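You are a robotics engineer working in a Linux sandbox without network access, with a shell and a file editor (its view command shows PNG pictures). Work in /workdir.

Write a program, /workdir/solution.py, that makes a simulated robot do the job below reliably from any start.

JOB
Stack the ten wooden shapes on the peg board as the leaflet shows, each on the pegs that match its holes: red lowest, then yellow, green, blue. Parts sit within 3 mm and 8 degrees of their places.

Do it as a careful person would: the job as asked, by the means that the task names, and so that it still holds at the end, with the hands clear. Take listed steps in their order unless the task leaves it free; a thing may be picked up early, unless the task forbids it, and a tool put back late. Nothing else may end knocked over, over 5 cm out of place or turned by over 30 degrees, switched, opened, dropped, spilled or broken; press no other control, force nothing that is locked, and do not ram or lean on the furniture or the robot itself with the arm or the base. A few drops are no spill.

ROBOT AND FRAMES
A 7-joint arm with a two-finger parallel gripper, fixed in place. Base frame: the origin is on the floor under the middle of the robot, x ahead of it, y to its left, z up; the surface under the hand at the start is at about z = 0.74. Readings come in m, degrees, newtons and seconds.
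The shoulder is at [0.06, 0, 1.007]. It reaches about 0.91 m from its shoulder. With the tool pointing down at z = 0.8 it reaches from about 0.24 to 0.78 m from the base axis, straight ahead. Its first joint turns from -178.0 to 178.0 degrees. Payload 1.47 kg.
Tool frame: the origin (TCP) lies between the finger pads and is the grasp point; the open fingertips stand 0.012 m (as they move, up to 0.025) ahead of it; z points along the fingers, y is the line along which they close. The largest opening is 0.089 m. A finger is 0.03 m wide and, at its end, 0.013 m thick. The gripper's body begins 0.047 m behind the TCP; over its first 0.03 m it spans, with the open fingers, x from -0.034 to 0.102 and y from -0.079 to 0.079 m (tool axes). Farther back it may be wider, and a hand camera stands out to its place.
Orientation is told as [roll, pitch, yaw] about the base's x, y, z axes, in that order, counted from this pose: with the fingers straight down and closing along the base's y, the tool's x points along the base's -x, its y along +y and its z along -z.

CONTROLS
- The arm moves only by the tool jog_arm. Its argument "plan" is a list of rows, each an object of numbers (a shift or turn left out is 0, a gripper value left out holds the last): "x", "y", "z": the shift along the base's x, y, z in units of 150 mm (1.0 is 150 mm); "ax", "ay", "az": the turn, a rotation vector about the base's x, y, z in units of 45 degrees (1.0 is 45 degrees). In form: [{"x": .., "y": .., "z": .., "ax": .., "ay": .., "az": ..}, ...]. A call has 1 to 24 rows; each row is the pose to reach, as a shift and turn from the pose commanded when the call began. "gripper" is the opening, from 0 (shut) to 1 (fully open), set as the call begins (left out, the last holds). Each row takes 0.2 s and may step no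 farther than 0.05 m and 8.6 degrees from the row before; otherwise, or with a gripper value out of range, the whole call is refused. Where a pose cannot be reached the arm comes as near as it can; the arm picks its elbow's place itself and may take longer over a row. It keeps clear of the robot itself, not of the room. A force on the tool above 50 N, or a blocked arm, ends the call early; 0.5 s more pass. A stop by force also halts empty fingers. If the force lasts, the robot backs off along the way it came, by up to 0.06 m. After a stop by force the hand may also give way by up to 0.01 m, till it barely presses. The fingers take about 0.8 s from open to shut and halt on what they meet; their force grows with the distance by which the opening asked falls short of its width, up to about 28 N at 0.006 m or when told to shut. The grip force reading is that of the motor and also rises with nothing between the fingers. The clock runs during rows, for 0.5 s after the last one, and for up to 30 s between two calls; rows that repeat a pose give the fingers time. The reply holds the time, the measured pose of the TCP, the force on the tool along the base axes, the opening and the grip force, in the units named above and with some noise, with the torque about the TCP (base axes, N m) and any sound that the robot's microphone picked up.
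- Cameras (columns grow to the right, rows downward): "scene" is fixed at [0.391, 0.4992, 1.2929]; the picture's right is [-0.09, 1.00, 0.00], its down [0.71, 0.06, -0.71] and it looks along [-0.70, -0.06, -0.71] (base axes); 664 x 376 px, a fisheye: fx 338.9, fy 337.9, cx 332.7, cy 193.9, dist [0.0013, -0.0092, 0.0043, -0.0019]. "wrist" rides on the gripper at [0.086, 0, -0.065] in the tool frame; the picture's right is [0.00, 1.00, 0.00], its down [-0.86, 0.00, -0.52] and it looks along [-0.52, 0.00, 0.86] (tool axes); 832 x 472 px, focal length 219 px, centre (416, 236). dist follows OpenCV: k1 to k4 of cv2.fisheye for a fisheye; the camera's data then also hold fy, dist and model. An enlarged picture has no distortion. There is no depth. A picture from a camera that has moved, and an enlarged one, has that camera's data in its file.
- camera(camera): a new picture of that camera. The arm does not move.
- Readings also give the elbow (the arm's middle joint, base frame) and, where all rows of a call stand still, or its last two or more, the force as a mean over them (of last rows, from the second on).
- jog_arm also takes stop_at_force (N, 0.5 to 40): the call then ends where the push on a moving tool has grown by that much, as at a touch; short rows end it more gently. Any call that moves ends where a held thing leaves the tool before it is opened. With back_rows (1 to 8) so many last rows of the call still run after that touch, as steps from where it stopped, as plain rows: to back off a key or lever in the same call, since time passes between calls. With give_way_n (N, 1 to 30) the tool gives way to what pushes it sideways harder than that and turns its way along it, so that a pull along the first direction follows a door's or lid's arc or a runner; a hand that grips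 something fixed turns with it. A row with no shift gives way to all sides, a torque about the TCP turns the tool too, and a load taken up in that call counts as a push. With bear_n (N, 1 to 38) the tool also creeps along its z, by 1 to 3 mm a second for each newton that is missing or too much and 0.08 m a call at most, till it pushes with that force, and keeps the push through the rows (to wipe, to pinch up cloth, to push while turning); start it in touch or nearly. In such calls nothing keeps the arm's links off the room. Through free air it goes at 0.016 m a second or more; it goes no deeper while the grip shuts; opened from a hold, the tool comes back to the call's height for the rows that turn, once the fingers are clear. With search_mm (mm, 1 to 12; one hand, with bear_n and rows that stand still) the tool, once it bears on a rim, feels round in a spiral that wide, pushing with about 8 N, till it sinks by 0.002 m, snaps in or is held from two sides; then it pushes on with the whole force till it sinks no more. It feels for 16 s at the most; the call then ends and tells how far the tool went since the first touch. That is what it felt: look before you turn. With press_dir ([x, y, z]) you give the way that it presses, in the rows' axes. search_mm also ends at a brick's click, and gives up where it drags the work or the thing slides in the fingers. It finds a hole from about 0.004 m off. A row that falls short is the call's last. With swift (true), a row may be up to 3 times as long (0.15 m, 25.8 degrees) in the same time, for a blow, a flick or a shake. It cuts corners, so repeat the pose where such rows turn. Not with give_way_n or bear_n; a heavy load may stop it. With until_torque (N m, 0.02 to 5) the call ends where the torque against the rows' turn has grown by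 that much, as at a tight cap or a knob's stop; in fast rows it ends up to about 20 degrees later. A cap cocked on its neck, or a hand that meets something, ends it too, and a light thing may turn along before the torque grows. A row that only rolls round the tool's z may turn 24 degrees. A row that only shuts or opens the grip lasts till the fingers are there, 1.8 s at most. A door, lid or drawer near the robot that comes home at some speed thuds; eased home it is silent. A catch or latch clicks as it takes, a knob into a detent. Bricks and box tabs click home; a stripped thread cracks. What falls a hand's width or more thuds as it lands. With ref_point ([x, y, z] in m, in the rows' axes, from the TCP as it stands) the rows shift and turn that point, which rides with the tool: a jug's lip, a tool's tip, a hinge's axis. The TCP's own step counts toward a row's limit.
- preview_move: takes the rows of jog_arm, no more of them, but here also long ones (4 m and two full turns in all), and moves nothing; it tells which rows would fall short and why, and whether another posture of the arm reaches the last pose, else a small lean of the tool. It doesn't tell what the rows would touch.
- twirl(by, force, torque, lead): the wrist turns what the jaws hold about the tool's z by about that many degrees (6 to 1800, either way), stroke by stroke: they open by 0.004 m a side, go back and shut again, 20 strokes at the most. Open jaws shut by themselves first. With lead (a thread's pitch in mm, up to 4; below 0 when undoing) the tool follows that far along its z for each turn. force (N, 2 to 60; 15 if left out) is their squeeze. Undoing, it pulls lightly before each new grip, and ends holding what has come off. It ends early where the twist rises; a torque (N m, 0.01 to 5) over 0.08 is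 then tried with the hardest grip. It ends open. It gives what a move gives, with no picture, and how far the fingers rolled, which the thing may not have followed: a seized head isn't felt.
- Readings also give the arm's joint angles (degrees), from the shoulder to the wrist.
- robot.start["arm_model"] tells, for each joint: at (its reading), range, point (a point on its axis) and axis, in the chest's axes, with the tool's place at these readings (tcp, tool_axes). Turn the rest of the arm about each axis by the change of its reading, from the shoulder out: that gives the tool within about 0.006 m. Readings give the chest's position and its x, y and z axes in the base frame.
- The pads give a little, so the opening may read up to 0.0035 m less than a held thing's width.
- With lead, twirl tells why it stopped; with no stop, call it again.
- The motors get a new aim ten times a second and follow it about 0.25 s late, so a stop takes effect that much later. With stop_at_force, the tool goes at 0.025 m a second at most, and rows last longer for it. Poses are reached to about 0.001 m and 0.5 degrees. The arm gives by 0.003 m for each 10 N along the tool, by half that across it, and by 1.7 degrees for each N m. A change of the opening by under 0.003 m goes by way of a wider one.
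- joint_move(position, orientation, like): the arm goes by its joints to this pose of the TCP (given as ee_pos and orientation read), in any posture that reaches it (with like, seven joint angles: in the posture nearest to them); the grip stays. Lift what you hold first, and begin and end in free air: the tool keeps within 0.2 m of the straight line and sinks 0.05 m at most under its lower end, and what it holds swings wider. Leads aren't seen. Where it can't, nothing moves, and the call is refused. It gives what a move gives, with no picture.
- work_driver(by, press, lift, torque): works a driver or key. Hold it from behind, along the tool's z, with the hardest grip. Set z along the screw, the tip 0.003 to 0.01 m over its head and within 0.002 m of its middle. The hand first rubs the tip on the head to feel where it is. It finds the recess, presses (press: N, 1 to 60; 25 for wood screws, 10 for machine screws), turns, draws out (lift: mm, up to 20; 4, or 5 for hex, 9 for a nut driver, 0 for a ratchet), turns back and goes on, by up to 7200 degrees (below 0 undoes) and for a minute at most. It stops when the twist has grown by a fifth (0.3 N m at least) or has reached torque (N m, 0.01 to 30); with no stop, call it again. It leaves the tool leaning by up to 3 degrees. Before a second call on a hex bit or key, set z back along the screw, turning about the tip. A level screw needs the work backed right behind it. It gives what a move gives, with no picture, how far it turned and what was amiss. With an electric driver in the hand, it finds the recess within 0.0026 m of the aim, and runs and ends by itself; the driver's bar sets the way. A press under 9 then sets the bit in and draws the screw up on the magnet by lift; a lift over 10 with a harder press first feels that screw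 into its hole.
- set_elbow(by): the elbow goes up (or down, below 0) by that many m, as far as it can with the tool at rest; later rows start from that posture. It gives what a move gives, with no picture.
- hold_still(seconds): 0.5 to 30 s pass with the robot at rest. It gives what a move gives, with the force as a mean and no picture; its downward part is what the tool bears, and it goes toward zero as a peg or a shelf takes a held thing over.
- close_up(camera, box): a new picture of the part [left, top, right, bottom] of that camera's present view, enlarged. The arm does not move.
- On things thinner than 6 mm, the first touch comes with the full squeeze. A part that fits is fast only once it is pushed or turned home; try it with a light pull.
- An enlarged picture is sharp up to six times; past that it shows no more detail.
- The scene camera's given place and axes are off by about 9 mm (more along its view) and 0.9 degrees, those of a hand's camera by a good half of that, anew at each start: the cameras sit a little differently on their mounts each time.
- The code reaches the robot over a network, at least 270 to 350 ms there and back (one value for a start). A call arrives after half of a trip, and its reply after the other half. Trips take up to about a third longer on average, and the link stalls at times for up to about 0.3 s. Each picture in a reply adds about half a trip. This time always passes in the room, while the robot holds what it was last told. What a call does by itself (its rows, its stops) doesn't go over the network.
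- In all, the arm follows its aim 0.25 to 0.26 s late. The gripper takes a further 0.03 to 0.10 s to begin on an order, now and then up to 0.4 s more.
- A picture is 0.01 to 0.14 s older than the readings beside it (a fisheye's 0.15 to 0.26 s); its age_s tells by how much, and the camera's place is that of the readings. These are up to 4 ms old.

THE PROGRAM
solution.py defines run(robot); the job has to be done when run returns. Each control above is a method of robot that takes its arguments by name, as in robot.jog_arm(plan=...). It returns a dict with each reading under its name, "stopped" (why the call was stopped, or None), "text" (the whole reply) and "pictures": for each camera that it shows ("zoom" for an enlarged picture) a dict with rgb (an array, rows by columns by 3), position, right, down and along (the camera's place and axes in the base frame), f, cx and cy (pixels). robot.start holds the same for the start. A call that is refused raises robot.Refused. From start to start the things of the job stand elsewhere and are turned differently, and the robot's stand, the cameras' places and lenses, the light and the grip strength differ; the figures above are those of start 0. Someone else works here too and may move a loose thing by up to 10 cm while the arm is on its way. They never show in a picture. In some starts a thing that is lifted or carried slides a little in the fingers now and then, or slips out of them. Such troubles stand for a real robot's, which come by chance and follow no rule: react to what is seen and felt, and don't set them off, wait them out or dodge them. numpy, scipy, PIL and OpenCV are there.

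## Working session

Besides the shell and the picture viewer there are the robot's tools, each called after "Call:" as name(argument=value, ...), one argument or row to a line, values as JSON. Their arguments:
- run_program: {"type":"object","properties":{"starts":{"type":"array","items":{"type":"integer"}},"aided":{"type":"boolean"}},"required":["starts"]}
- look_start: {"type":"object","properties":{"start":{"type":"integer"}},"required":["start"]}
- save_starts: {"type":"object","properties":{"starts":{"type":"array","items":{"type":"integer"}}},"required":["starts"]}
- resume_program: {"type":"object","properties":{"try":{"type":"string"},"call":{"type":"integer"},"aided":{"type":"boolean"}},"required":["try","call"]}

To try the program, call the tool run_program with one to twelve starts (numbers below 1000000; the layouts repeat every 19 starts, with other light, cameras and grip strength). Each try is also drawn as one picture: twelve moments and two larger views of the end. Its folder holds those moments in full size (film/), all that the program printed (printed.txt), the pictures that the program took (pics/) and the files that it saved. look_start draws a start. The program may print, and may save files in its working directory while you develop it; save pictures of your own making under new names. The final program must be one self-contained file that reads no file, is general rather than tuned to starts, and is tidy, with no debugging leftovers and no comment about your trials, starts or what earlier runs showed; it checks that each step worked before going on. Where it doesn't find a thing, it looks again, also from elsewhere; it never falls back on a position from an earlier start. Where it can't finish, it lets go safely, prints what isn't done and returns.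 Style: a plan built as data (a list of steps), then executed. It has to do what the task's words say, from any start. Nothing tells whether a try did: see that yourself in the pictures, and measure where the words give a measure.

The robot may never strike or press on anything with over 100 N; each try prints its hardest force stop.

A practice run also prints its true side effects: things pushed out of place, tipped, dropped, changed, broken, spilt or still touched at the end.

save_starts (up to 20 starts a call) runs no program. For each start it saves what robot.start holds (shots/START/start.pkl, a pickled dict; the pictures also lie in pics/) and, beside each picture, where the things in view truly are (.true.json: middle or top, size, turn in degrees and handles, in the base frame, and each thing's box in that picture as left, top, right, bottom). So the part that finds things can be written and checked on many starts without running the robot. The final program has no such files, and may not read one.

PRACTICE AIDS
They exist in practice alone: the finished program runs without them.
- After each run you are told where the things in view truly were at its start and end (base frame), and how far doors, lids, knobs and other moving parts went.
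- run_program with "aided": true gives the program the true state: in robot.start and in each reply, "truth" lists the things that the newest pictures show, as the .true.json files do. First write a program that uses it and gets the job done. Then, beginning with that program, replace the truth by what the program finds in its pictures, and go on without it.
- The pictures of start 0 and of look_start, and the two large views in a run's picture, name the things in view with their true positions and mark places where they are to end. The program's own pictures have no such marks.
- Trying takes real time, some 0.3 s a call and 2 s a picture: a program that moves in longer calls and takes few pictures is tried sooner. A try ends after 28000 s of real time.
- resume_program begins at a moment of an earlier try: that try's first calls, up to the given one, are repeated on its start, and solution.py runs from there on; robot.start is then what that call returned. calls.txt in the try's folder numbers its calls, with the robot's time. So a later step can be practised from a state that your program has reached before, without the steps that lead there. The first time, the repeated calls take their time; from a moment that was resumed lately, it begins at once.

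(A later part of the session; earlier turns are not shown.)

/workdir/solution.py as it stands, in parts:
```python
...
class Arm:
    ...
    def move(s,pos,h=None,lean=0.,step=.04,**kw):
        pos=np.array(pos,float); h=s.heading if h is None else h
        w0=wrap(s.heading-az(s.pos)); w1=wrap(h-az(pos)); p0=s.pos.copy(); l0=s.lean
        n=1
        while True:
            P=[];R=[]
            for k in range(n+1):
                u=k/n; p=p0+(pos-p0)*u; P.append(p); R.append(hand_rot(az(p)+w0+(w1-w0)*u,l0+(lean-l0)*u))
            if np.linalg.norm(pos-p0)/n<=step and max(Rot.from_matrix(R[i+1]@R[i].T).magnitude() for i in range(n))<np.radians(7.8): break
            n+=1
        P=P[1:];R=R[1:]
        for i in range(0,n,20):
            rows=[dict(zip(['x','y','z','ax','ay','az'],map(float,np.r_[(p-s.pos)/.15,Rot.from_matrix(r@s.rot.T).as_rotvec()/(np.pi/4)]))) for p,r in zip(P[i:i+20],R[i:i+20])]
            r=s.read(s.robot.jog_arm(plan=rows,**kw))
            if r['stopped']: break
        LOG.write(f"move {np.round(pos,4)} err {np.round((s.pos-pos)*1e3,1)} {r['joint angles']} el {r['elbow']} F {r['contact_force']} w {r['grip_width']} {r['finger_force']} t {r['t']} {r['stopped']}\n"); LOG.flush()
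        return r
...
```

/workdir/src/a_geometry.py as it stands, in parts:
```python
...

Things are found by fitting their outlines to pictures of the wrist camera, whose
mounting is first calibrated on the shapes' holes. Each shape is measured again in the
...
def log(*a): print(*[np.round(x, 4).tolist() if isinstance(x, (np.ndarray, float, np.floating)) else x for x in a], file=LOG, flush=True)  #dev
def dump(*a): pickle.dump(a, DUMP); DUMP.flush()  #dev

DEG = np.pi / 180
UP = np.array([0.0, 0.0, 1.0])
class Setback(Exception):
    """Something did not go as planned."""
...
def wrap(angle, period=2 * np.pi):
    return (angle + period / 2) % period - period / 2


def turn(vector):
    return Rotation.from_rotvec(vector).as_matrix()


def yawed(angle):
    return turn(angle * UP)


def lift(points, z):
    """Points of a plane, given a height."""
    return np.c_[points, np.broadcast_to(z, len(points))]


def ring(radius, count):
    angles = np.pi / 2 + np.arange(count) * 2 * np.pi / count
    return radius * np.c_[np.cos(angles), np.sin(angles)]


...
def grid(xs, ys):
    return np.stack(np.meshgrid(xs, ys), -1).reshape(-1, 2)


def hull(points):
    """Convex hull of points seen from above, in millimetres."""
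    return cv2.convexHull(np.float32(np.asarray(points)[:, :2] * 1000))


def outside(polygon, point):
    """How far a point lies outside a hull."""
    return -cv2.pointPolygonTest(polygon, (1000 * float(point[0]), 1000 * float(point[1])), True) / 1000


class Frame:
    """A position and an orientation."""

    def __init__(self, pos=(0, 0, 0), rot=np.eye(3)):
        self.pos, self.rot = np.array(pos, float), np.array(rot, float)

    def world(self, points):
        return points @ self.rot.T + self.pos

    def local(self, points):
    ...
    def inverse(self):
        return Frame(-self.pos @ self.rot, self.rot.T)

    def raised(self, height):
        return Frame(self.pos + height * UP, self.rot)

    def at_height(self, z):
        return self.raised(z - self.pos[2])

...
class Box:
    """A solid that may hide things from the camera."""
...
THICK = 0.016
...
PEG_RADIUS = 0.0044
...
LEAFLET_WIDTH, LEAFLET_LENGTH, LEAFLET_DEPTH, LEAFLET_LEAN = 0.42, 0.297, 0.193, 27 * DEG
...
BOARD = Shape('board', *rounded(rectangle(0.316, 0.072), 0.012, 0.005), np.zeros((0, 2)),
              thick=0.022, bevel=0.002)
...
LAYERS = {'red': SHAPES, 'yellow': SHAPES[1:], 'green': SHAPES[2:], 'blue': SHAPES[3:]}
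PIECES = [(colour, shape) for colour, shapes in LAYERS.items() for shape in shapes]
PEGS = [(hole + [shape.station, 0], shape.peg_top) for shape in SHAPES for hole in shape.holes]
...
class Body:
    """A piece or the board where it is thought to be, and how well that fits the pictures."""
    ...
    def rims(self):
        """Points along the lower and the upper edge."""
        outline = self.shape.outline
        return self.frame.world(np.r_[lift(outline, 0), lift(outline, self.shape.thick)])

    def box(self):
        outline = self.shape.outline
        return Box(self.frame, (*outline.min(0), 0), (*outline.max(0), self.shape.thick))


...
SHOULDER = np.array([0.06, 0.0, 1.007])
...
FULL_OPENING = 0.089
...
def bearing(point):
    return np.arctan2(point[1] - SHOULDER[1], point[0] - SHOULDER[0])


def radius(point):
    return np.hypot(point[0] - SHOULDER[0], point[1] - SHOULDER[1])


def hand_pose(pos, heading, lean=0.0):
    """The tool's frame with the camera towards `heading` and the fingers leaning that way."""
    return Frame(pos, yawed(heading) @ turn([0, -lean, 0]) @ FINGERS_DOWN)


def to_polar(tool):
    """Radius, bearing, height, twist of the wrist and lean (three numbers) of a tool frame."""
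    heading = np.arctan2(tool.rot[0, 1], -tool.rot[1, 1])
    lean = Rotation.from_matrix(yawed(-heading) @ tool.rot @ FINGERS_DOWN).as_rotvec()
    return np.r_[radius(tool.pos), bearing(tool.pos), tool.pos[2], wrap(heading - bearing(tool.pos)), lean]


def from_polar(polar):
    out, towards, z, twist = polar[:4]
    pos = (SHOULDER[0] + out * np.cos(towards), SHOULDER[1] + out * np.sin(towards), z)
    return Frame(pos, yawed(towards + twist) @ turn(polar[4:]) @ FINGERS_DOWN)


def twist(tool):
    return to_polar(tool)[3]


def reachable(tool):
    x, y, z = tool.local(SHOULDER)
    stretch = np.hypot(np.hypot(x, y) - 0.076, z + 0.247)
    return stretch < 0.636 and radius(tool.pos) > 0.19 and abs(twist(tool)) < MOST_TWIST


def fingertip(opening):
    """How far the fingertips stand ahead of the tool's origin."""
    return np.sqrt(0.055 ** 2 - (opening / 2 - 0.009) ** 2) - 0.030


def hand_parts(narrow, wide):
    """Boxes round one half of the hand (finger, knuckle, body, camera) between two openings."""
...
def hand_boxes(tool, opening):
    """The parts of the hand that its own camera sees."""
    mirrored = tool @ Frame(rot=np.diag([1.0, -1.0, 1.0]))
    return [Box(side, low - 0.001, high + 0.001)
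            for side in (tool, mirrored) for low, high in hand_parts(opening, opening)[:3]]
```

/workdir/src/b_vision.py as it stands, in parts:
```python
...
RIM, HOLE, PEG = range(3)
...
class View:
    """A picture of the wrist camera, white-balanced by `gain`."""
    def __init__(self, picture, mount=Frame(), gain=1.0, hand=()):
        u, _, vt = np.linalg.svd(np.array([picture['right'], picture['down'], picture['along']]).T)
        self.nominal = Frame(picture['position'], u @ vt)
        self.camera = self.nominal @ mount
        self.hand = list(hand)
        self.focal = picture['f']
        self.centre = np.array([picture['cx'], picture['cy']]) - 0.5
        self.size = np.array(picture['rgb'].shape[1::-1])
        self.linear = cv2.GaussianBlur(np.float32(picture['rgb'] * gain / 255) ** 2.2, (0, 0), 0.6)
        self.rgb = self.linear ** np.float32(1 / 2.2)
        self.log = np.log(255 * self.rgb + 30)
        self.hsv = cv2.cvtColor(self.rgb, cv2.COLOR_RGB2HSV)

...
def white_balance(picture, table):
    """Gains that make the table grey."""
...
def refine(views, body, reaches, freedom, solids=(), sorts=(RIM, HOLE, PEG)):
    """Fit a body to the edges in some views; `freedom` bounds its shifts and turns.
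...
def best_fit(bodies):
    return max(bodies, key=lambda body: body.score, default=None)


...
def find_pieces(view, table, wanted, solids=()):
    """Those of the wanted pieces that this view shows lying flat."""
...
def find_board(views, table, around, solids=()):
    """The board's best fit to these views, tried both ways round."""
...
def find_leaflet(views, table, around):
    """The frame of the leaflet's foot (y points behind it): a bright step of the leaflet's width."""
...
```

View /workdir/dev/a.png

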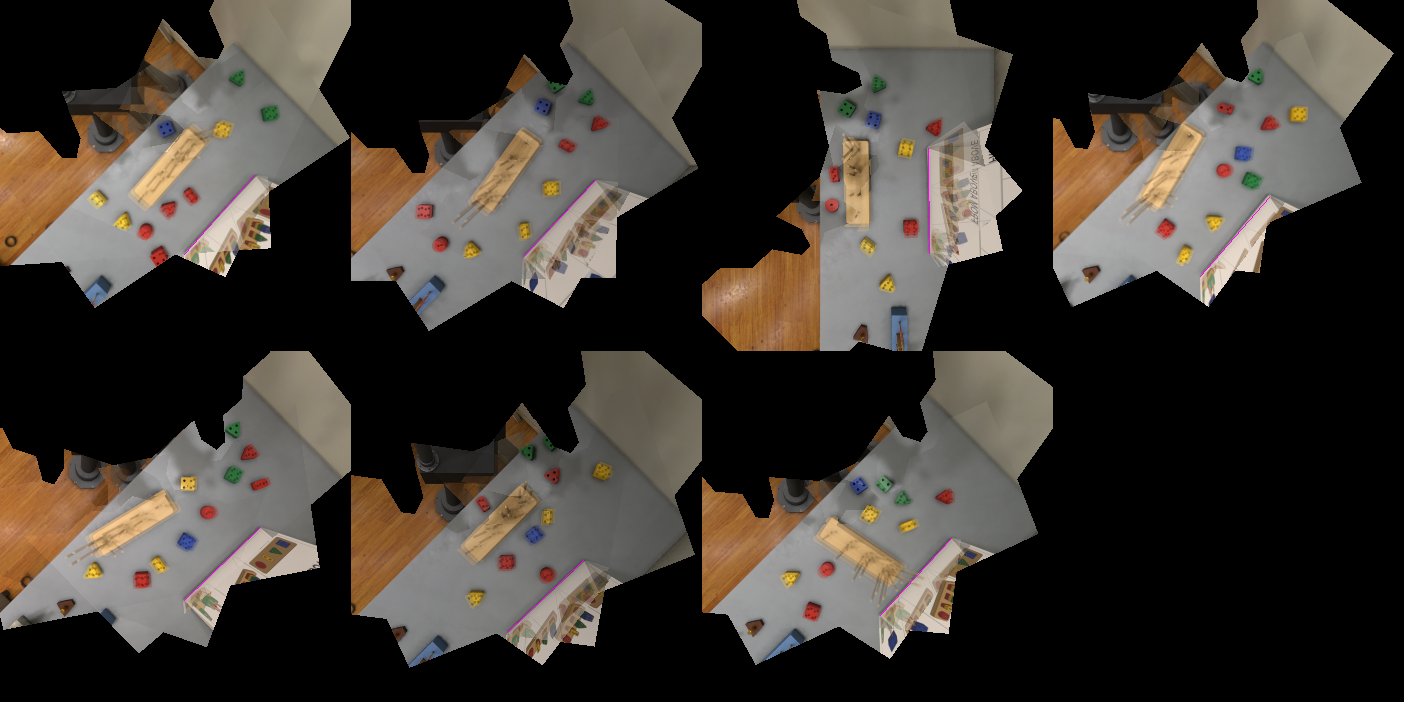

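```bash
cd /workdir/src && cat > c_scene.py <<'E'
# ---------------------------------------------------------------- planning

CRUISE = 0.145          # the tool's height over the table between places
LEAST_GAP = 0.0015      # between the hand and anything else
RELEASE = 0.012         # how much the fingers open to let go


def path(waypoints, step=0.04):
    """Tool frames through waypoints in polar form, close enough together to be rows of a move."""
    frames = []
    for a, b in zip(waypoints, waypoints[1:]):
        length = np.linalg.norm((b - a)[:3] * [1, max(a[0], b[0]), 1])
        angle = np.hypot(b[1] - a[1] + b[3] - a[3], np.linalg.norm(b[4:] - a[4:]))
        rows = int(max(length / step, angle / (7.5 * DEG))) + 1
        frames += [from_polar(a + (b - a) * (i + 1) / rows) for i in range(rows)]
    return frames


def clearance(tool, parts, points):
    """The least distance between the hand and some points; below zero where they lie in it."""
    local = tool.local(points)
    local = local[(abs(local) < 0.17).all(1)]
    local[:, 1] = abs(local[:, 1])
    beyond = np.maximum(parts[:, None, 0] - local, local - parts[:, None, 1])
    distance = np.linalg.norm(np.maximum(beyond, 0), axis=2) + np.minimum(beyond.max(2), 0)
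    return distance.min(initial=0.05)


@dataclass
class Grasp:
    tool: Frame
    width: float
    opening: float
    direct: bool        # the piece can go onto its pegs as it is then held


class Scene:
    """What is known of the things on the table, and where the hand can go among them."""

    def __init__(self):
        self.table = 0.74
        self.board = None
        self.leaflet = None
        self.loose = {}
        self.stacked = []
        self.ground = []        # places where things have stood: the table is free between them

    def note(self, piece):
        self.loose[piece.key] = piece
        if all(np.linalg.norm(piece.frame.pos - place) > 0.03 for place in self.ground):
            self.ground.append(piece.frame.pos)

    def seat(self, key):
        """A piece as it lies once it is stacked."""
        colour, shape = key
        height = BOARD.thick + list(LAYERS).index(colour) * THICK
        return Body(colour, shape, self.board.frame @ Frame((shape.station, 0, height)))

    def pieces(self, but=None):
        return [piece for piece in [*self.loose.values(), *map(self.seat, self.stacked)] if piece.key != but]

    def leaflet_boxes(self):
        if self.leaflet is None:
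            return []
        sheet = self.leaflet @ Frame(rot=turn([np.pi / 2 - LEAFLET_LEAN, 0, 0]))
        return [Box(sheet, (-LEAFLET_WIDTH / 2, 0, -0.002), (LEAFLET_WIDTH / 2, LEAFLET_LENGTH, 0))]

    def peg_boxes(self):
        return [Box(self.board.frame, (*(foot - PEG_RADIUS), 0), (*(foot + PEG_RADIUS), top)) for foot, top in PEGS]

    def leaflet_points(self, margin=0.02):
        """Points on the leaflet and its prop, grown by a margin."""
        if self.leaflet is None:
            return np.zeros((0, 3))
        half = LEAFLET_WIDTH / 2 + margin
        x, up = grid(np.linspace(-half, half, 47), np.linspace(0, 1, 30)).T
        back, z = LEAFLET_LENGTH * np.sin(LEAFLET_LEAN), (LEAFLET_LENGTH * np.cos(LEAFLET_LEAN)) * up
        return self.leaflet.world(np.r_[np.c_[x, back * up - margin, z],
                                        np.c_[x, LEAFLET_DEPTH + (back - LEAFLET_DEPTH) * up + margin, z]])

    def obstacles(self, but=None):
        """Points on everything that the hand has to keep off."""
        face = lift(grid(np.linspace(-0.16, 0.16, 33), np.linspace(-0.04, 0.04, 9)), BOARD.thick)
        pegs = [lift(foot + ring(PEG_RADIUS, 6), z) for foot, top in PEGS
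                for z in np.arange(top + 0.001, BOARD.thick, -0.01)]
        return np.concatenate([self.board.rims(), self.board.frame.world(np.concatenate([face, *pegs])),
                               self.leaflet_points(), *(piece.rims() for piece in self.pieces(but))])

    def fence(self):
        """The area that is known to hold nothing but the job's things."""
        return hull([SHOULDER, *self.ground, *(self.board.rims()[::8] if self.board else ())])

    def overhang(self, tool, fence):
        """How far the hand sticks out of the fence, towards walls and other people's things."""
        corners = [(-0.036, 0.079, -0.06), (-0.036, -0.079, -0.06), (0.13, 0.04, -0.09), (0.13, -0.04, -0.09)]
        return max(outside(fence, corner) for corner in tool.world(np.array(corners)))

    def lookout(self, side, fallback):
        """Radius and bearing of a safe place over the right (-1), middle (0) or left (1) of the things."""
        places = sorted(self.ground, key=bearing) or [fallback]
        middle = np.mean(places, 0)
        place = middle + 0.7 * abs(side) * (places[-1 if side > 0 else 0] - middle)
        return np.clip(radius(place), 0.3, 0.45), bearing(place)

    def route(self, start, goal):
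        """The best of a direct way, a way nearer to the robot, and one that turns over the middle."""
        middle = np.array(self.lookout(0, from_polar(start).pos))
        ways = [[start, goal],
                [start, *(np.r_[min(end[0], 0.5), end[1:]] for end in (start, goal)), goal],
                [start, *(np.r_[middle, end[2:]] for end in (start, goal)), goal]]
        points, fence, parts = self.leaflet_points(), self.fence(), hand_parts(0.03, FULL_OPENING)

        def cost(frames):
            gap = min(clearance(tool, parts, points) for tool in frames)
            overhang = max(self.overhang(tool, fence) for tool in frames)
            return 300 * max(0, 0.005 - gap) + 30 * max(0, overhang - 0.07) + 0.01 * len(frames)

        return min(map(path, ways), key=cost)

    def best_setting(self, held, coming_from, points):
        """The best tool frame for seating a piece that is held so: cost, frame and release height."""
        seat, fence, options = self.seat(held.key).frame, self.fence(), []
        width = np.ptp(held.rims()[:, 1])
        parts = hand_parts(width, width + RELEASE)
        for angle in np.arange(0, 2 * np.pi - 0.01, held.shape.symmetry):
            tool = seat @ Frame(rot=yawed(angle)) @ held.frame.inverse()
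            if reachable(tool) and reachable(tool.at_height(self.table + CRUISE)):
                for short in (0.0007, 0.003, 0.005, 0.007, 0.010, 0.014, 0.018):
                    if clearance(tool.raised(short), parts, points) > LEAST_GAP:
                        across = abs(tool.rot[:, 1] @ self.board.frame.rot[:, 0])
                        cost = (150 * short + 0.4 * across + 30 * max(0, self.overhang(tool, fence) - 0.06)
                                + 0.1 * twist(tool) ** 2 + 0.15 * abs(twist(tool) - twist(coming_from)))
                        options.append((cost, tool, short))
                        break
        return min(options, key=lambda option: option[0], default=None)

    def grasps(self, piece):
        """Ways to grip a piece from above; the hand leans only as far as it must to reach."""
        shape = piece.shape
        for heading in np.arange(24) * 15 * DEG:
            closing = np.array([np.sin(heading), -np.cos(heading)])
            extent = shape.outline @ closing
            aligned = abs(wrap(heading, shape.flats)) < DEG
            width = np.ptp(extent) if aligned else np.ptp(shape.outline, axis=0).min()
            for lean in np.array([0, 12, 20, 27, 33, 39, 45]) * DEG:
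                tool = hand_pose((*closing * (extent.max() + extent.min()) / 2, 0), heading, lean)
                corner = tool.rot @ [-0.015 * min(1, lean / (20 * DEG)), 0, fingertip(width)]
                tool = piece.frame @ Frame(tool.pos - corner + (0.003 + 0.001 * (lean > 0)) * UP, tool.rot)
                if reachable(tool) and reachable(tool.at_height(self.table + CRUISE)):
                    for spare in (0.018, 0.010):
                        yield Grasp(tool, width, min(np.ptp(extent) + spare, FULL_OPENING), aligned and not lean), \
                            0.3 * (spare < 0.018) + (not aligned) + lean
                    break

    def best_grasp(self, piece, coming_from):
        points, fence, options = self.obstacles(but=piece.key), self.fence(), []
        for grasp, cost in self.grasps(piece):
            tool = grasp.tool
            gap = clearance(tool, hand_parts(grasp.width, grasp.opening), points)
            if gap < LEAST_GAP:
                continue
            held = replace(piece, frame=tool.inverse() @ piece.frame)
            setting = self.best_setting(held, tool, points) if grasp.direct else None
            cost += (150 * max(0, 0.008 - gap) + 40 * max(0, self.overhang(tool, fence) - 0.06)
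                     + 0.1 * twist(tool) ** 2 + 0.15 * abs(twist(tool) - twist(coming_from))
                     + (setting[0] if setting else 4))
            options.append((cost, replace(grasp, direct=setting is not None)))
            options[-1][1].info = np.array([cost, gap, self.overhang(tool, fence), twist(tool) / DEG])  #dev
        if not options:
            raise Setback('there is no way to grip it')
        return min(options, key=lambda option: option[0])[1]

    def free_spot(self, held, tool):
        """A tool frame that sets the held piece down flat where it is easy to grip again."""
        points, fence, options = self.obstacles(but=held.key), self.fence(), []
        parts, piece = hand_parts(0.03, FULL_OPENING), tool @ held.frame
        level = Frame(rot=yawed(piece.yaw)) @ held.frame.inverse()
        for out, towards in grid(np.arange(0.32, 0.63, 0.02), np.arange(-60, 140, 3) * DEG):
            place = Frame((*(SHOULDER + yawed(towards) @ [out, 0, 0])[:2], self.table), yawed(towards - bearing(piece.pos)))
            goal = place @ level
            if outside(fence, place.pos) > 0 or outside(hull(self.ground + list(self.board.rims())), place.pos) > -0.01:
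                continue
            room = np.linalg.norm(points[:, :2] - place.pos[:2], axis=1).min()
            gap = clearance(goal, parts, points)
            if room > 0.042 and gap > LEAST_GAP and reachable(goal):
                options.append((100 * max(0, 0.075 - room) + 100 * max(0, 0.01 - gap) + goal.distance(tool)
                                + 30 * max(0, self.overhang(goal, fence) - 0.06), goal))
        if not options:
            raise Setback('there is no free place to set it down')
        return min(options, key=lambda option: option[0])[1]


# ---------------------------------------------------------------- moving

class Arm:
    """Moves the tool, keeping track of the pose that it was last told to reach."""

    def __init__(self, robot):
        self.robot = robot
        self.read(robot.start)
        self.aim = self.tool

    def read(self, reply):
        rot = Rotation.from_euler('xyz', reply['orientation'], degrees=True).as_matrix()
        self.tool = Frame(reply['ee_pos'], rot @ np.diag([-1.0, 1.0, -1.0]))
        self.opening = reply['grip_width']
        self.force = np.array(reply['contact_force'])
        self.elbow = np.array(reply['elbow'])
        self.wrist = reply['joint angles'][-1] * DEG
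        self.stopped = reply.get('stopped')
        self.reply = reply  #dev

    def polar(self):
        """The aim in polar form, with its twist on the side that the wrist is wound to."""
        polar = to_polar(self.aim)
        polar[3] = wrap(polar[3] + self.wrist) - self.wrist
        return polar

    def follow(self, frames, **options):
        """Go through these frames; tells whether the tool got to the last."""
        for first in range(0, len(frames), 20):
            part = frames[first:first + 20]
            rows = [np.r_[(frame.pos - self.aim.pos) / 0.15,
                          Rotation.from_matrix(frame.rot @ self.aim.rot.T).as_rotvec() / (45 * DEG)] for frame in part]
            plan = [dict(zip(('x', 'y', 'z', 'ax', 'ay', 'az'), row.tolist())) for row in rows]
            self.read(self.robot.jog_arm(plan=plan, **options))
            r = self.reply; log('   jog', r['t'], len(part), options, self.tool, 'err', np.round((self.tool.pos - part[-1].pos) * 1e3, 1), round(self.tool.angle(part[-1]) / DEG, 1), 'F', r['contact_force'], 'w', r['grip_width'], 'J', [round(j) for j in r['joint angles']], r['stopped'] or '', [l for l in r['text'].split('\n') if 'sound' in l or 'heard' in l or 'reach' in l] or '')  #dev
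            if self.stopped or self.tool.distance(part[-1]) > 0.006 or self.tool.angle(part[-1]) > 3 * DEG:
                self.aim = self.tool
                return False
            self.aim = part[-1]
        return True

    def glide(self, goal, step=0.04, **options):
        return self.follow(path([self.polar(), to_polar(goal)], step), **options)

    def creep(self, goal, step=0.005, force=6):
        """Go slowly, stopping at a touch."""
        return self.glide(goal, step, stop_at_force=force)

    def settle(self, goal):
        """Take out the small error with which a pose is reached."""
        for _ in range(3):
            if self.tool.distance(goal) < 0.0007 and self.tool.angle(goal) < 0.5 * DEG:
                break
            self.aim = self.tool
            self.follow([goal])

    def grip(self, opening):
        self.follow([self.aim], gripper=float(np.clip(opening / FULL_OPENING, 0, 1)))

    def tuck_elbow(self):
        """Bring the elbow back up if it has wandered sideways, where a wall may be."""
        if abs((yawed(-bearing(self.tool.pos)) @ (self.elbow - SHOULDER))[1]) > 0.14:
            log('   elbow', self.elbow)  #dev
            self.read(self.robot.set_elbow(by=0.15))
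            self.aim = self.tool
            log('   elbow now', self.elbow, self.tool)  #dev


E
cat > d_job.py <<'E'
# ---------------------------------------------------------------- the job

HELD_BOX = [300, 215, 532, 375]         # part of the wrist picture that shows a held piece
STATION_BOX = [96, 0, 736, 363]         # part that shows the board under the hand
ATTEMPTS = 7


def name(key):
    return f'{key[0]} {key[1].name}'


class Job:
    def __init__(self, robot):
        self.robot, self.arm, self.scene = robot, Arm(robot), Scene()
        self.mount, self.gain = Frame(), np.ones(3)
        self.held = None        # the piece in the fingers, in the tool's frame
        self.views = []         # of the first look over the table

    # -- looking

    def view(self, picture):
        hand = hand_boxes(self.arm.tool, self.arm.opening)
        dump('view', picture['position'], picture['f'], self.arm.tool.pos, self.arm.tool.rot, self.arm.opening)  #dev
        return View(picture, self.mount, self.gain, hand)

    def look(self, box=None):
        if box is None:
            return self.view(self.robot.camera(camera='wrist')['pictures']['wrist'])
        return self.view(self.robot.close_up(camera='wrist', box=box)['pictures']['zoom'])

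    def held_boxes(self):
        return [replace(self.held, frame=self.arm.tool @ self.held.frame).box()] if self.held else []

    def notice(self, view):
        """Note the loose pieces that a view shows."""
        scene = self.scene
        wanted = [key for key in PIECES if key not in scene.stacked and not (self.held and key == self.held.key)]
        found = list(find_pieces(view, scene.table, wanted, scene.leaflet_boxes() + self.held_boxes()))
        for piece in sorted(found, key=lambda piece: piece.score):
            scene.note(piece)
        log('  see', [f'{p.colour[0]}{p.shape.name[0]} {p.score:.2f} {p.frame.pos[0]:.3f},{p.frame.pos[1]:.3f}' for p in found])  #dev
        return found

    def look_from(self, side, wound, lean, height):
        """Look at the table from over the right (-1), middle (0) or left (1) of the things."""
        spot = self.scene.lookout(side, self.arm.tool.pos)
        self.travel(from_polar(np.r_[spot, self.scene.table + height, wound * DEG, 0, -lean * DEG, 0]))
        view = self.look()
        self.notice(view)
        return view

    def look_round(self):
        """Views of the table from one place after another."""
        for side in (0, -1, 1):
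            yield self.look_from(side, 0, 37, 0.24)
        for side, wound in ((1, 90), (0, 150), (-1, 90), (0, -90), (0, -150), (1, -90)):
            yield self.look_from(side, wound, 15, 0.24)

    def refind_board(self, views):
        scene = self.scene
        around = from_polar(np.r_[scene.lookout(0, self.arm.tool.pos), np.zeros(5)]).pos
        for tried in [views, *([view] for view in views[::-1] if len(views) > 1)]:
            board = find_board(tried, scene.table, around, self.held_boxes())
            log('  find board', board)  #dev
            if board.score > 0.45:
                scene.board = board
                return True
        return False

    def search_board(self):
        if not any(self.refind_board([view]) for view in self.look_round()):
            raise Setback('the board is nowhere to be seen')

    def track_board(self, view, also=()):
        """Correct the board's pose from a near view; tells whether it is still about there."""
        scene = self.scene
        solids = [piece.box() for piece in [*scene.pieces(), *also]] + self.held_boxes()
        board = refine([view], scene.board, (0.005, 0.003, 0.0015, 0.001), (0.002, 0.002, 1e-6, 1e-6, 1e-6, 0.02), solids)
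        log('  board', board, 'moved', scene.board.frame.inverse() @ board.frame)  #dev
        if board.score > 0.45:
            scene.board = board
        return board.score > 0.45

    def measure_held(self):
        """Find how the piece sits in the fingers."""
        view, tool, fits = self.look(HELD_BOX), self.arm.tool, []
        view.hand = []
        for pitch in (0, 15, -15, 30, -30, 50, -50):
            pivot = Frame(self.held.middle)
            guess = tool @ pivot @ Frame(rot=turn([0, pitch * DEG, 0])) @ pivot.inverse() @ self.held.frame
            fits.append(refine([view], replace(self.held, frame=guess), (0.007, 0.005, 0.003, 0.002, 0.001, 0.001),
                               (0.005, 0.005, 0.005, 0.1, 0.1, 0.1), sorts=[RIM]))
            if fits[-1].score > 0.8:
                break
        piece = best_fit(fits)
        log('  held', len(fits), piece, 'change', self.held.frame.inverse() @ tool.inverse() @ piece.frame)  #dev
        if piece.score < 0.6:
            return False
        self.held = replace(piece, frame=tool.inverse() @ piece.frame)
        return True

    def is_seated(self, key, view):
        scene, seat = self.scene, self.scene.seat(key)
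        solids = scene.peg_boxes() + [piece.box() for piece in scene.pieces() if piece.shape is not seat.shape]
        piece = refine([view], seat, (0.004, 0.002, 0.001), (0.002, 0.002, 0.005, 0.03, 0.03, 0.03), solids, [RIM])
        log('  seated', piece, seat.frame.inverse() @ piece.frame)  #dev
        return piece.score > 0.6 and piece.frame.distance(seat.frame) < 0.003 and piece.frame.tilt < 4 * DEG

    # -- moving

    def check_held(self):
        if self.held and (self.arm.opening < 0.02 or 'left' in (self.arm.stopped or '')):
            self.held = None
            raise Setback('it slipped out of the fingers')

    def expect(self, arrived):
        self.check_held()
        if not arrived:
            raise Setback(f'the arm did not get there ({self.arm.stopped})')

    def rise(self):
        arm, height = self.arm, self.scene.table + CRUISE
        if arm.aim.pos[2] < height - 0.003:
            self.expect(arm.glide(arm.aim.at_height(height), 0.015))

    def travel(self, goal):
        self.rise()
        self.expect(self.arm.follow(self.scene.route(self.arm.polar(), to_polar(goal))))
        self.arm.tuck_elbow()

    def hover(self, tool):
        self.travel(tool.at_height(self.scene.table + CRUISE))

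    def let_go(self):
        self.arm.grip(self.arm.opening + RELEASE)
        self.held = None

    # -- handling one piece

    def approach(self, key):
        """Go over a piece and see it from there; gives the piece and the way to grip it."""
        scene = self.scene
        for _ in range(4):
            if key not in scene.loose:
                self.rise()
                self.notice(self.look())
            if key not in scene.loose and not any(key in scene.loose for _ in self.look_round()):
                raise Setback('it is nowhere to be seen')
            expected = scene.loose[key]
            self.hover(scene.best_grasp(expected, self.arm.aim).tool)
            del scene.loose[key]
            self.notice(self.look())
            if key in scene.loose and scene.loose[key].frame.distance(expected.frame) < 0.03:
                return scene.loose[key], scene.best_grasp(scene.loose[key], self.arm.aim)
        raise Setback('it is not where it was seen')

    def pick(self, key):
        """Grip a piece and lift it; tells whether it can be stacked as it is held."""
        arm = self.arm
        piece, grasp = self.approach(key)
        log('  pick', piece, grasp, grasp.info if hasattr(grasp, 'info') else '')  #dev
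        arm.grip(grasp.opening)
        self.hover(grasp.tool)
        self.expect(arm.creep(grasp.tool.raised(0.022), 0.02))
        self.expect(arm.creep(grasp.tool))
        arm.grip(0)
        del self.scene.loose[key]
        if not grasp.width - 0.006 < arm.opening < (grasp.width + 0.004 if grasp.direct else grasp.opening):
            arm.grip(grasp.opening)
            raise Setback('the fingers did not close on it')
        self.held = replace(piece, frame=grasp.tool.inverse() @ piece.frame)
        self.rise()
        return grasp.direct

    def set_down(self):
        """Put the held piece on a free part of the table."""
        arm, scene = self.arm, self.scene
        goal = scene.free_spot(self.held, arm.aim)
        self.hover(goal)
        self.notice(self.look())
        goal = scene.free_spot(self.held, arm.aim)
        self.hover(goal)
        arm.creep(goal.raised(0.02), 0.02) and arm.creep(goal.raised(-0.004), 0.002, force=4)
        self.check_held()
        piece = replace(self.held, frame=arm.tool @ self.held.frame)
        scene.note(replace(piece, frame=Frame((*piece.middle[:2], scene.table), yawed(piece.frame.yaw))))
        self.let_go()
        self.rise()

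    def setting(self):
        setting = self.scene.best_setting(self.held, self.arm.aim, self.scene.obstacles())
        if setting is None:
            self.set_down()
            raise Setback('it does not sit well in the fingers')
        return setting[1:]

    def line_up(self):
        """Hold the piece over its pegs and measure both; gives the tool's seat and release height."""
        for _ in range(3):
            self.hover(self.setting()[0])
            if not self.measure_held():
                self.set_down()
                raise Setback('it cannot be made out in the fingers')
            if self.track_board(self.look(STATION_BOX)):
                return self.setting()
            self.search_board()
        raise Setback('the board is not where it was seen')

    def place(self):
        """Lower the held piece onto its pegs, let go and see that it is seated."""
        arm, scene, key = self.arm, self.scene, self.held.key
        tool, short = self.line_up()
        tips = scene.table + key[1].peg_top - scene.seat(key).frame.pos[2]
        log('  place', tool, short, tips)  #dev
        self.hover(tool)
        self.expect(arm.creep(tool.raised(tips + 0.004), 0.02))
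        arm.settle(tool.raised(tips + 0.004))
        arm.creep(tool.raised(tips - 0.008), 0.002, force=8) and arm.creep(tool.raised(short), force=8)
        self.check_held()
        if arm.tool.pos[2] - tool.pos[2] > short + 0.004:
            raise Setback('it did not slide down its pegs')
        self.let_go()
        self.rise()
        view = self.look(STATION_BOX)
        self.track_board(view, [scene.seat(key)])
        if not self.is_seated(key, view):
            raise Setback('it is not seated')
        scene.stacked.append(key)

    # -- the steps of the plan

    def survey(self):
        picture = self.robot.start['pictures']['wrist']
        self.gain = white_balance(picture, self.scene.table)
        self.notice(self.view(picture))
        for view in self.look_round():
            self.views.append(view)
            if len(self.views) >= 3 and len(self.scene.loose) >= len(PIECES) - 2:
                return
        if not self.scene.loose:
            raise Setback('no shapes are to be seen')

    def calibrate(self):
        scene = self.scene
        for wounds in ((100, 0, -100), (-140, -50, 50, 140)):
            self.views += [self.look_from(0, wound, 0, 0.19) for wound in wounds]
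            sightings = [(view, piece) for view in self.views for piece in find_pieces(view, scene.table, PIECES)]
            mount, table, error = calibrate(sightings, scene.table)
            if error < 0.0005:
                self.mount, scene.table = mount, table
                for view in self.views:
                    view.camera = view.nominal @ mount
                return
        raise Setback('the views do not agree')

    def locate(self):
        scene = self.scene
        scene.leaflet = find_leaflet(self.views[:3], scene.table, np.mean(scene.ground, 0))
        scene.loose, scene.ground = {}, []
        for view in self.views:
            self.notice(view)
        if not self.refind_board(self.views):
            self.search_board()

    def stack(self, key):
        colour, shape = key
        if any(other not in self.scene.stacked for other in PIECES[:PIECES.index(key)] if other[1] is shape):
            raise Setback('a shape that belongs under it is missing')
        for _ in range(ATTEMPTS):
            try:
                if self.held or self.pick(key):
                    return self.place()
                self.set_down()
            except Setback as trouble:
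                print(f'{name(key)}: {trouble}')
                log('SETBACK', name(key), trouble)  #dev
        raise Setback('every attempt failed')

    def inspect(self):
        scene = self.scene
        middle = scene.board.frame.pos
        self.travel(from_polar([radius(middle) - 0.07, bearing(middle), scene.table + 0.2, 0, 0, -20 * DEG, 0]))
        view = self.look()
        tops = {shape: (colour, shape) for colour, shape in scene.stacked}.values()
        if not self.track_board(view):
            self.search_board()
        wrong = [name(key) for key in tops if not self.is_seated(key, view)]
        if wrong:
            raise Setback('not seen in place: ' + ', '.join(wrong))

    def clear_hand(self):
        """Put down whatever is held, and lift the hand off everything."""
        if self.held:
            self.set_down()
        self.rise()


@dataclass
class Step:
    words: str
    action: callable
    arguments: tuple = ()
    vital: bool = False     # nothing after it can be done without it


def make_plan():
    return [Step('look over the table', Job.survey, vital=True),
            Step('calibrate the wrist camera', Job.calibrate, vital=True),
            Step('locate the board, the shapes and the leaflet', Job.locate, vital=True),
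            *(Step(f'stack the {name(key)}', Job.stack, (key,)) for key in PIECES),
            Step('check the stacks', Job.inspect)]


def run(robot):
    job, plan, undone = Job(robot), make_plan(), []
    for index, step in enumerate(plan):
        log('STEP', step.words, job.arm.reply['t'], round(time.process_time()))  #dev
        try:
            step.action(job, *step.arguments)
        except (Setback, robot.Refused) as trouble:
            undone.append(f'{step.words} ({trouble})')
            log('FAILED', undone[-1])  #dev
            job.clear_hand()
            if step.vital:
                undone += [later.words for later in plan[index + 1:]]
                break
    print('Not done: ' + '; '.join(undone) if undone else 'All ten shapes are stacked.')
E
cat > /workdir/build.sh <<'E'
#!/bin/bash
cd /workdir; cat src/a_geometry.py src/b_vision.py src/c_scene.py src/d_job.py > dev/full.py
if [ "$1" = final ]; then grep -v '#dev$' dev/full.py > solution.py; else cp dev/full.py solution.py; fi
python3 -m py_compile solution.py && wc -l solution.py
E
chmod +x /workdir/build.sh; /workdir/build.sh; cd /workdir; python3 -m pyflakes solution.py 2>&1 | head
```

```text
1208 solution.py
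python3.13: No module named pyflakes
```

Call:
run_program(
  starts=[4],
)

```text
start 4: the program ran to its end; ended at 371 s after 168 calls; force stops 0; side effects: none; picture: runs/006_start4/film.png
truly, at the start (base frame, m): peg board middle [0.433, 0.154, 0.788], turned -91.0 degrees; wooden circle middle [0.33, 0.251, 0.748], turned 160.0 degrees; wooden oblong middle [0.342, 0.128, 0.748], turned 172.0 degrees; wooden oblong middle [0.473, 0.403, 0.748], turned -52.0 degrees; wooden triangle middle [0.739, -0.063, 0.748], turned -145.0 degrees; wooden triangle middle [0.544, 0.556, 0.748], turned 74.0 degrees; wooden triangle middle [0.511, -0.235, 0.748], turned 156.0 degrees; wooden square middle [0.64, 0.332, 0.748], turned -2.0 degrees; wooden square middle [0.62, 0.025, 0.748], turned -170.0 degrees; wooden square middle [0.393, -0.136, 0.748], turned 123.0 degrees; wooden square middle [0.495, -0.089, 0.748], turned -164.0 degrees
truly, at the end (base frame, m): peg board middle [0.432, 0.154, 0.788], turned -91.0 degrees; wooden circle middle [0.434, 0.28, 0.771], turned -82.0 degrees; wooden oblong middle [0.433, 0.2, 0.771], turned 90.0 degrees; wooden oblong middle [0.473, 0.403, 0.748], turned -52.0 degrees; wooden triangle middle [0.429, 0.121, 0.771], turned 29.0 degrees; wooden triangle middle [0.544, 0.556, 0.748], turned 74.0 degrees; wooden triangle middle [0.511, -0.235, 0.748], turned 156.0 degrees; wooden square middle [0.431, 0.028, 0.771], turned -91.0 degrees; wooden square middle [0.62, 0.025, 0.748], turned -170.0 degrees; wooden square middle [0.393, -0.136, 0.748], turned 123.0 degrees; wooden square middle [0.495, -0.089, 0.748], turned -164.0 degrees
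red circle: the arm did not get there (stopped in row 5: the force on the tool changed by as much as was asked; the commanded pose now lies on the row's line, as far along as the tool got)
red circle: it is not seated
red circle: there is no way to grip it
red circle: there is no way to grip it
red circle: there is no way to grip it
red circle: there is no way to grip it
red circle: there is no way to grip it
red oblong: it is not seated
red oblong: there is no way to grip it
red oblong: there is no way to grip it
red oblong: there is no way to grip it
red oblong: there is no way to grip it
red oblong: there is no way to grip it
red oblong: there is no way to grip it
red triangle: it did not slide down its pegs
red triangle: it is not seated
red triangle: there is no way to grip it
red triangle: there is no way to grip it
red triangle: there is no way to grip it
red triangle: there is no way to grip it
red triangle: there is no way to grip it
red square: it is not seated
red square: there is no way to grip it
red square: there is no way to grip it
red square: there is no way to grip it
red square: there is no way to grip it
red square: there is no way to grip it
red square: there is no way to grip it
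Not done: stack the red circle (every attempt failed); stack the red oblong (every attempt failed); stack the red triangle (every attempt failed); stack the red square (every attempt failed); stack the yellow oblong (a shape that belongs under it is missing); stack the yellow triangle (a shape that belongs under it is missing); stack the yellow square (a shape that belongs under it is missing); stack the green triangle (a shape that belongs under it is missing); stack the green square (a shape that belongs under it is missing); stack the blue square (a shape that belongs under it is missing)
```

```bash
cd /workdir; sed -n '1,200p' runs/006_start4/log.txt | grep -v "no way" | cut -c1-260 | sed -n '1,62p'
```

```text
STEP look over the table 0.0 1
  see ['rt 0.94 0.730,-0.057', 'rs 0.96 0.635,0.329', 'ro 0.88 0.341,0.127', 'rc 1.00 0.329,0.249', 'ys 0.98 0.617,0.025', 'yt 0.98 0.545,0.548', 'yo 0.91 0.469,0.400', 'gt 0.96 0.512,-0.228', 'gs 0.97 0.391,-0.136', 'bs 0.88 0.494,-0.089']
   jog 5.8 20 {} <[478.7, 116.4, 992.2] [-179.9, -32.5, 36.2]> err [-0.4, -0.4, 0.2] 0.3 F [-0.5, -0.4, 0.2] w 0.0887 J [34, -28, -22, 150, 7, 26, -30]  
   jog 7.4 3 {} <[494.9, 113.0, 980.0] [-179.9, -37.0, 14.4]> err [-0.4, -1.0, 0.0] 0.2 F [-0.9, -0.1, -1.4] w 0.0887 J [16, -24, -2, 154, -2, 12, 2]  
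  see ['ro 0.88 0.345,0.129', 'rt 1.00 0.735,-0.054', 'rs 0.91 0.641,0.332', 'yo 0.91 0.474,0.404', 'ys 0.95 0.622,0.027', 'yt 0.98 0.550,0.554', 'gt 1.00 0.516,-0.225']
   jog 11.1 6 {} <[492.7, -121.1, 980.0] [180.0, -37.0, -15.2]> err [-1.0, -1.3, 0.0] 0.2 F [-0.1, 0.1, 0.6] w 0.0887 J [-9, -24, -8, 154, -9, 12, 6]  
  see ['rs 0.89 0.641,0.330', 'rt 0.88 0.736,-0.057', 'yo 1.00 0.474,0.401', 'ys 0.73 0.622,0.026', 'gs 0.95 0.395,-0.136', 'gt 1.00 0.516,-0.228', 'bs 0.94 0.498,-0.089']
   jog 15.9 12 {} <[397.1, 297.7, 979.7] [179.9, -37.1, 41.7]> err [-0.0, -0.4, -0.3] 0.2 F [-0.5, -0.1, -0.2] w 0.0887 J [38, -24, 4, 154, 6, 12, -5]  
  see ['ro 1.00 0.344,0.131', 'rc 0.98 0.332,0.254', 'rt 0.96 0.733,-0.051', 'rs 1.00 0.639,0.334', 'ys 0.98 0.620,0.031', 'yo 1.00 0.474,0.406', 'yt 1.00 0.549,0.555']
STEP calibrate the wrist camera 15.9 5
   jog 20.8 11 {} <[495.1, 113.2, 929.7] [-179.8, -0.2, 114.9]> err [-0.2, -0.8, -0.3] 0.4 F [-0.3, -0.8, -0.8] w 0.0887 J [51, -2, -36, 125, -1, 57, -100]  
  see ['ro 0.73 0.728,-0.057', 'ro 0.94 0.342,0.130', 'rs 1.00 0.635,0.330', 'ys 0.95 0.616,0.029', 'gt 1.00 0.511,-0.224', 'bs 0.97 0.494,-0.085']
   jog 25.8 14 {} <[495.4, 114.0, 930.0] [179.9, 0.1, 14.7]> err [0.1, 0.0, 0.0] 0.1 F [0.1, -0.1, -0.6] w 0.0887 J [46, -2, -31, 125, -1, 57, 1]  
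  see ['ro 0.94 0.346,0.130', 'yo 1.00 0.474,0.402', 'ys 1.00 0.620,0.028', 'gs 0.91 0.397,-0.132', 'gt 0.98 0.515,-0.222', 'bs 0.91 0.497,-0.085']
   jog 31.0 14 {} <[495.2, 114.2, 930.0] [180.0, 0.0, -85.3]> err [-0.1, 0.2, 0.0] 0.0 F [0.2, 0.3, -0.6] w 0.0887 J [42, -2, -27, 125, -1, 57, 101]  
  see ['ro 1.00 0.345,0.127', 'yt 0.98 0.549,0.548', 'yo 1.00 0.473,0.398', 'ys 1.00 0.619,0.025']
calib 111 [0.098, 2.4513, -2.1716] [0.0449, 0.0941, 0.1198] -0.2846 0.147
STEP locate the board, the shapes and the leaflet 31.0 12
leaflet 0.244 <[719.0, 231.6, 739.7] [0.0, 0.0, -90.3]>
  see ['ro 0.84 0.341,0.129', 'rt 1.00 0.735,-0.057', 'rs 0.89 0.640,0.332', 'yo 1.00 0.472,0.405', 'ys 0.97 0.620,0.025', 'yt 0.98 0.549,0.555', 'gt 0.98 0.513,-0.229']
  see ['rs 0.86 0.640,0.332', 'rt 0.85 0.735,-0.057', 'ys 0.75 0.620,0.026', 'gs 0.94 0.392,-0.136', 'gt 1.00 0.513,-0.229', 'bs 0.92 0.495,-0.089']
  see ['ro 0.83 0.342,0.129', 'rc 0.96 0.330,0.252', 'rt 0.94 0.734,-0.057', 'rs 0.98 0.640,0.332', 'ys 1.00 0.619,0.026', 'yo 1.00 0.473,0.404', 'yt 0.96 0.549,0.555']
  see ['ro 0.80 0.732,-0.061', 'ro 0.94 0.342,0.129', 'rs 1.00 0.639,0.332', 'ys 0.95 0.619,0.026', 'gt 1.00 0.513,-0.229', 'bs 0.98 0.495,-0.089']
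  see ['ro 0.94 0.342,0.129', 'rc 0.73 0.329,0.252', 'yo 0.97 0.473,0.404', 'ys 1.00 0.620,0.025', 'gt 0.90 0.396,-0.141', 'gt 0.98 0.513,-0.229', 'bs 0.88 0.495,-0.089']
  see ['ro 1.00 0.342,0.129', 'yt 0.98 0.549,0.555', 'yo 1.00 0.472,0.403', 'ys 1.00 0.620,0.025']
  find board wood board <[431.7, 154.6, 739.7] [-0.0, 0.0, -90.6]> s=0.85 [0.92, 0.85]
STEP stack the red circle 31.0 22
   jog 53.0 17 {} <[329.3, 252.3, 885.1] [179.9, 0.2, 40.5]> err [-0.1, 0.2, 0.4] 0.3 F [0.1, 1.1, -0.2] w 0.0887 J [61, -13, -18, 145, -5, 48, 7]  
  see ['ro 1.00 0.342,0.129', 'rc 0.90 0.330,0.252', 'gs 0.81 0.392,-0.136', 'gt 0.88 0.512,-0.229']
  pick red circle <[329.8, 251.7, 739.7] [-0.0, 0.0, -8.0]> s=0.90 [] Grasp(tool=<[329.8, 251.7, 765.0] [-180.0, 0.0, 37.0]>, width=np.float64(0.052000000000000005), opening=np.float64(0.07), direct=True) [0.3515, 0.0131, 0.0486, -6.0006]
   jog 58.5 1 {'gripper': 0.7865168539325844} <[329.4, 252.1, 885.0] [180.0, 0.2, 40.3]> err [0.0, 0.0, 0.3] 0.2 F [0.5, -0.2, 0.5] w 0.07 J [61, -13, -18, 144, -5, 48, 7]  
   jog 59.6 1 {} <[329.5, 252.1, 885.1] [180.0, 0.2, 37.2]> err [-0.3, 0.4, 0.4] 0.3 F [-0.6, -0.2, -0.4] w 0.07 J [60, -13, -17, 145, -5, 48, 10]  
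   jog 64.4 5 {'stop_at_force': 6} <[329.6, 251.3, 787.4] [180.0, 0.3, 37.3]> err [-0.2, -0.4, 0.4] 0.4 F [0.7, 0.7, -0.6] w 0.07 J [60, 2, -17, 150, 1, 29, 5]  
   jog 66.5 5 {'stop_at_force': 6} <[329.9, 252.2, 774.4] [-179.9, 0.2, 37.3]> err [0.1, 0.5, 9.4] 0.4 F [-0.3, -0.4, 0.5] w 0.07 J [60, 4, -16, 150, 3, 26, 3] stopped in row 5: the force on the tool changed by as much as was asked; the commanded pose now lies
SETBACK red circle the arm did not get there (stopped in row 5: the force on the tool changed by as much as was asked; the commanded pose now lies on the row's line, as far along as the tool got)
   jog 72.1 8 {} <[329.6, 251.3, 884.1] [-179.9, -0.1, 37.2]> err [-0.3, -0.9, -0.6] 0.3 F [0.5, 0.8, 0.1] w 0.07 J [58, -13, -15, 145, -4, 48, 9]  
   jog 73.2 1 {} <[329.9, 251.4, 884.0] [-179.9, 0.0, 36.7]> err [0.1, -0.3, -0.7] 0.3 F [0.6, 0.0, 0.8] w 0.07 J [58, -13, -15, 145, -4, 48, 10]  
  see ['ro 1.00 0.342,0.128', 'rc 0.81 0.332,0.315', 'gs 0.92 0.392,-0.136', 'gt 0.94 0.514,-0.228', 'bs 0.72 0.496,-0.089']
   jog 81.0 9 {} <[332.4, 314.7, 884.4] [179.8, -0.1, -29.7]> err [0.2, -0.5, -0.3] 0.3 F [0.5, 0.7, 1.0] w 0.07 J [54, -4, -5, 135, -1, 48, 79]  
  see ['rc 0.85 0.332,0.315', 'ro 0.76 0.342,0.128', 'yt 1.00 0.549,0.554', 'yo 1.00 0.472,0.403']
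  pick red circle <[332.4, 315.2, 739.7] [0.0, 0.0, 37.6]> s=0.85 [] Grasp(tool=<[332.4, 315.2, 765.0] [180.0, 0.0, -22.4]>, width=np.float64(0.052000000000000005), opening=np.float64(0.07), direct=True) [0.7021, 0.0191, 0.0603, -71.5805]
   jog 86.1 1 {'gripper': 0.7865168539325844} <[332.2, 314.5, 884.3] [179.8, -0.1, -29.6]> err [-0.0, -0.7, -0.4] 0.3 F [0.1, 1.1, -0.1] w 0.07 J [54, -4, -5, 136, -1, 48, 79]  
   jog 87.2 1 {} <[332.6, 314.5, 884.3] [179.8, -0.1, -22.7]> err [0.2, -0.7, -0.4] 0.4 F [0.5, 0.4, 0.0] w 0.07 J [54, -4, -5, 136, -1, 48, 72]  
   jog 92.0 5 {'stop_at_force': 6} <[332.3, 314.2, 786.6] [179.8, -0.1, -22.7]> err [-0.1, -1.0, -0.4] 0.4 F [0.6, 0.4, -0.1] w 0.07 J [53, 9, -4, 140, 1, 31, 71]  
   jog 93.9 5 {'stop_at_force': 6} <[332.2, 314.6, 764.7] [179.8, -0.1, -22.7]> err [-0.2, -0.6, -0.3] 0.4 F [-0.1, -0.6, -0.4] w 0.07 J [57, 13, -8, 140, 3, 27, 70]  
   jog 95.9 1 {'gripper': 0.0} <[332.2, 314.6, 764.9] [179.8, -0.1, -22.7]> err [-0.2, -0.6, -0.1] 0.4 F [-0.5, -0.8, -0.1] w 0.0512 J [57, 13, -8, 140, 3, 27, 70]  
   jog 98.4 8 {} <[332.5, 314.2, 884.8] [179.9, -0.1, -22.7]> err [0.1, -1.0, 0.1] 0.3 F [0.6, 0.2, 1.2] w 0.0512 J [57, -4, -8, 136, -1, 48, 72]  
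   jog 102.4 15 {} <[432.5, 279.9, 884.3] [180.0, -0.1, 88.9]> err [-0.4, -0.7, -0.4] 0.5 F [1.1, 0.8, -0.2] w 0.0512 J [47, 5, -10, 125, 1, 50, -53]  
  held 1 red circle <[432.3, 279.4, 857.1] [-0.4, -0.5, 148.9]> s=0.98 [0.98] change <[-0.1, 0.5, -1.9] [-0.3, -0.5, 0.0]>
  board wood board <[432.0, 153.4, 739.7] [-0.0, 0.0, -90.6]> s=0.77 [1.0, 0.77] moved <[1.2, 0.3, 0.0] [0.0, -0.0, -0.0]>
  place <[433.4, 280.2, 788.9] [179.7, 0.5, 89.4]> 0.0007 0.026
   jog 104.9 1 {} <[433.2, 279.2, 884.2] [179.5, 0.4, 88.9]> err [-0.2, -1.0, -0.5] 0.5 F [-0.4, 0.3, -1.0] w 0.0512 J [47, 5, -10, 125, 0, 49, -52]  
   jog 108.5 4 {'stop_at_force': 6} <[433.5, 278.5, 818.6] [179.5, 0.4, 88.9]> err [0.1, -1.7, -0.3] 0.5 F [0.0, -0.6, 0.4] w 0.0512 J [50, 13, -13, 129, 4, 39, -55]  
   jog 109.5 1 {} <[433.9, 281.2, 818.9] [180.0, 0.4, 89.4]> err [0.5, 1.0, -0.0] 0.3 F [0.4, 0.6, 0.4] w 0.0512 J [50, 13, -13, 128, 4, 40, -55]  
   jog 110.6 1 {} <[432.6, 280.4, 818.5] [179.5, 0.4, 89.5]> err [-0.8, 0.2, -0.4] 0.3 F [-0.1, 0.7, -0.2] w 0.0512 J [50, 13, -13, 129, 4, 39, -55]  
   jog 111.7 1 {} <[433.4, 280.0, 818.6] [179.8, 0.7, 89.4]> err [0.0, -0.2, -0.3] 0.2 F [0.8, 0.2, -1.2] w 0.0512 J [50, 13, -13, 128, 4, 40, -55]  
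   jog 113.9 7 {'stop_at_force': 8} <[433.5, 280.0, 807.2] [179.8, 0.7, 89.4]> err [0.1, -0.2, 0.3] 0.2 F [1.4, -0.2, 0.0] w 0.0512 J [50, 14, -13, 128, 4, 38, -55]  
   jog 115.6 4 {'stop_at_force': 8} <[433.7, 279.8, 790.0] [179.8, 0.7, 89.5]> err [0.3, -0.4, 0.4] 0.2 F [-0.4, -1.0, -1.1] w 0.0512 J [49, 17, -12, 129, 5, 35, -56]  
   jog 116.8 1 {'gripper': 0.710112359550562} <[433.7, 279.7, 790.0] [179.8, 0.7, 89.5]> err [0.3, -0.5, 0.4] 0.2 F [1.1, -0.4, -0.6] w 0.0635 J [49, 17, -12, 129, 5, 35, -56]  
   jog 119.1 7 {} <[432.9, 279.8, 885.0] [179.8, 0.6, 89.5]> err [-0.5, -0.4, 0.3] 0.2 F [0.0, -0.7, -0.4] w 0.0635 J [49, 5, -12, 125, 1, 50, -53]  
  board wood board <[432.1, 153.5, 739.7] [-0.0, 0.0, -90.6]> s=0.88 [1.0, 0.88] moved <[-0.1, 0.1, 0.0] [-0.0, -0.0, -0.0]>
  seated red circle <[433.4, 277.6, 756.4] [-0.6, 1.5, -90.7]> s=0.98 [0.98] <[1.9, -0.0, -5.4] [-0.6, 1.5, -0.0]>
```

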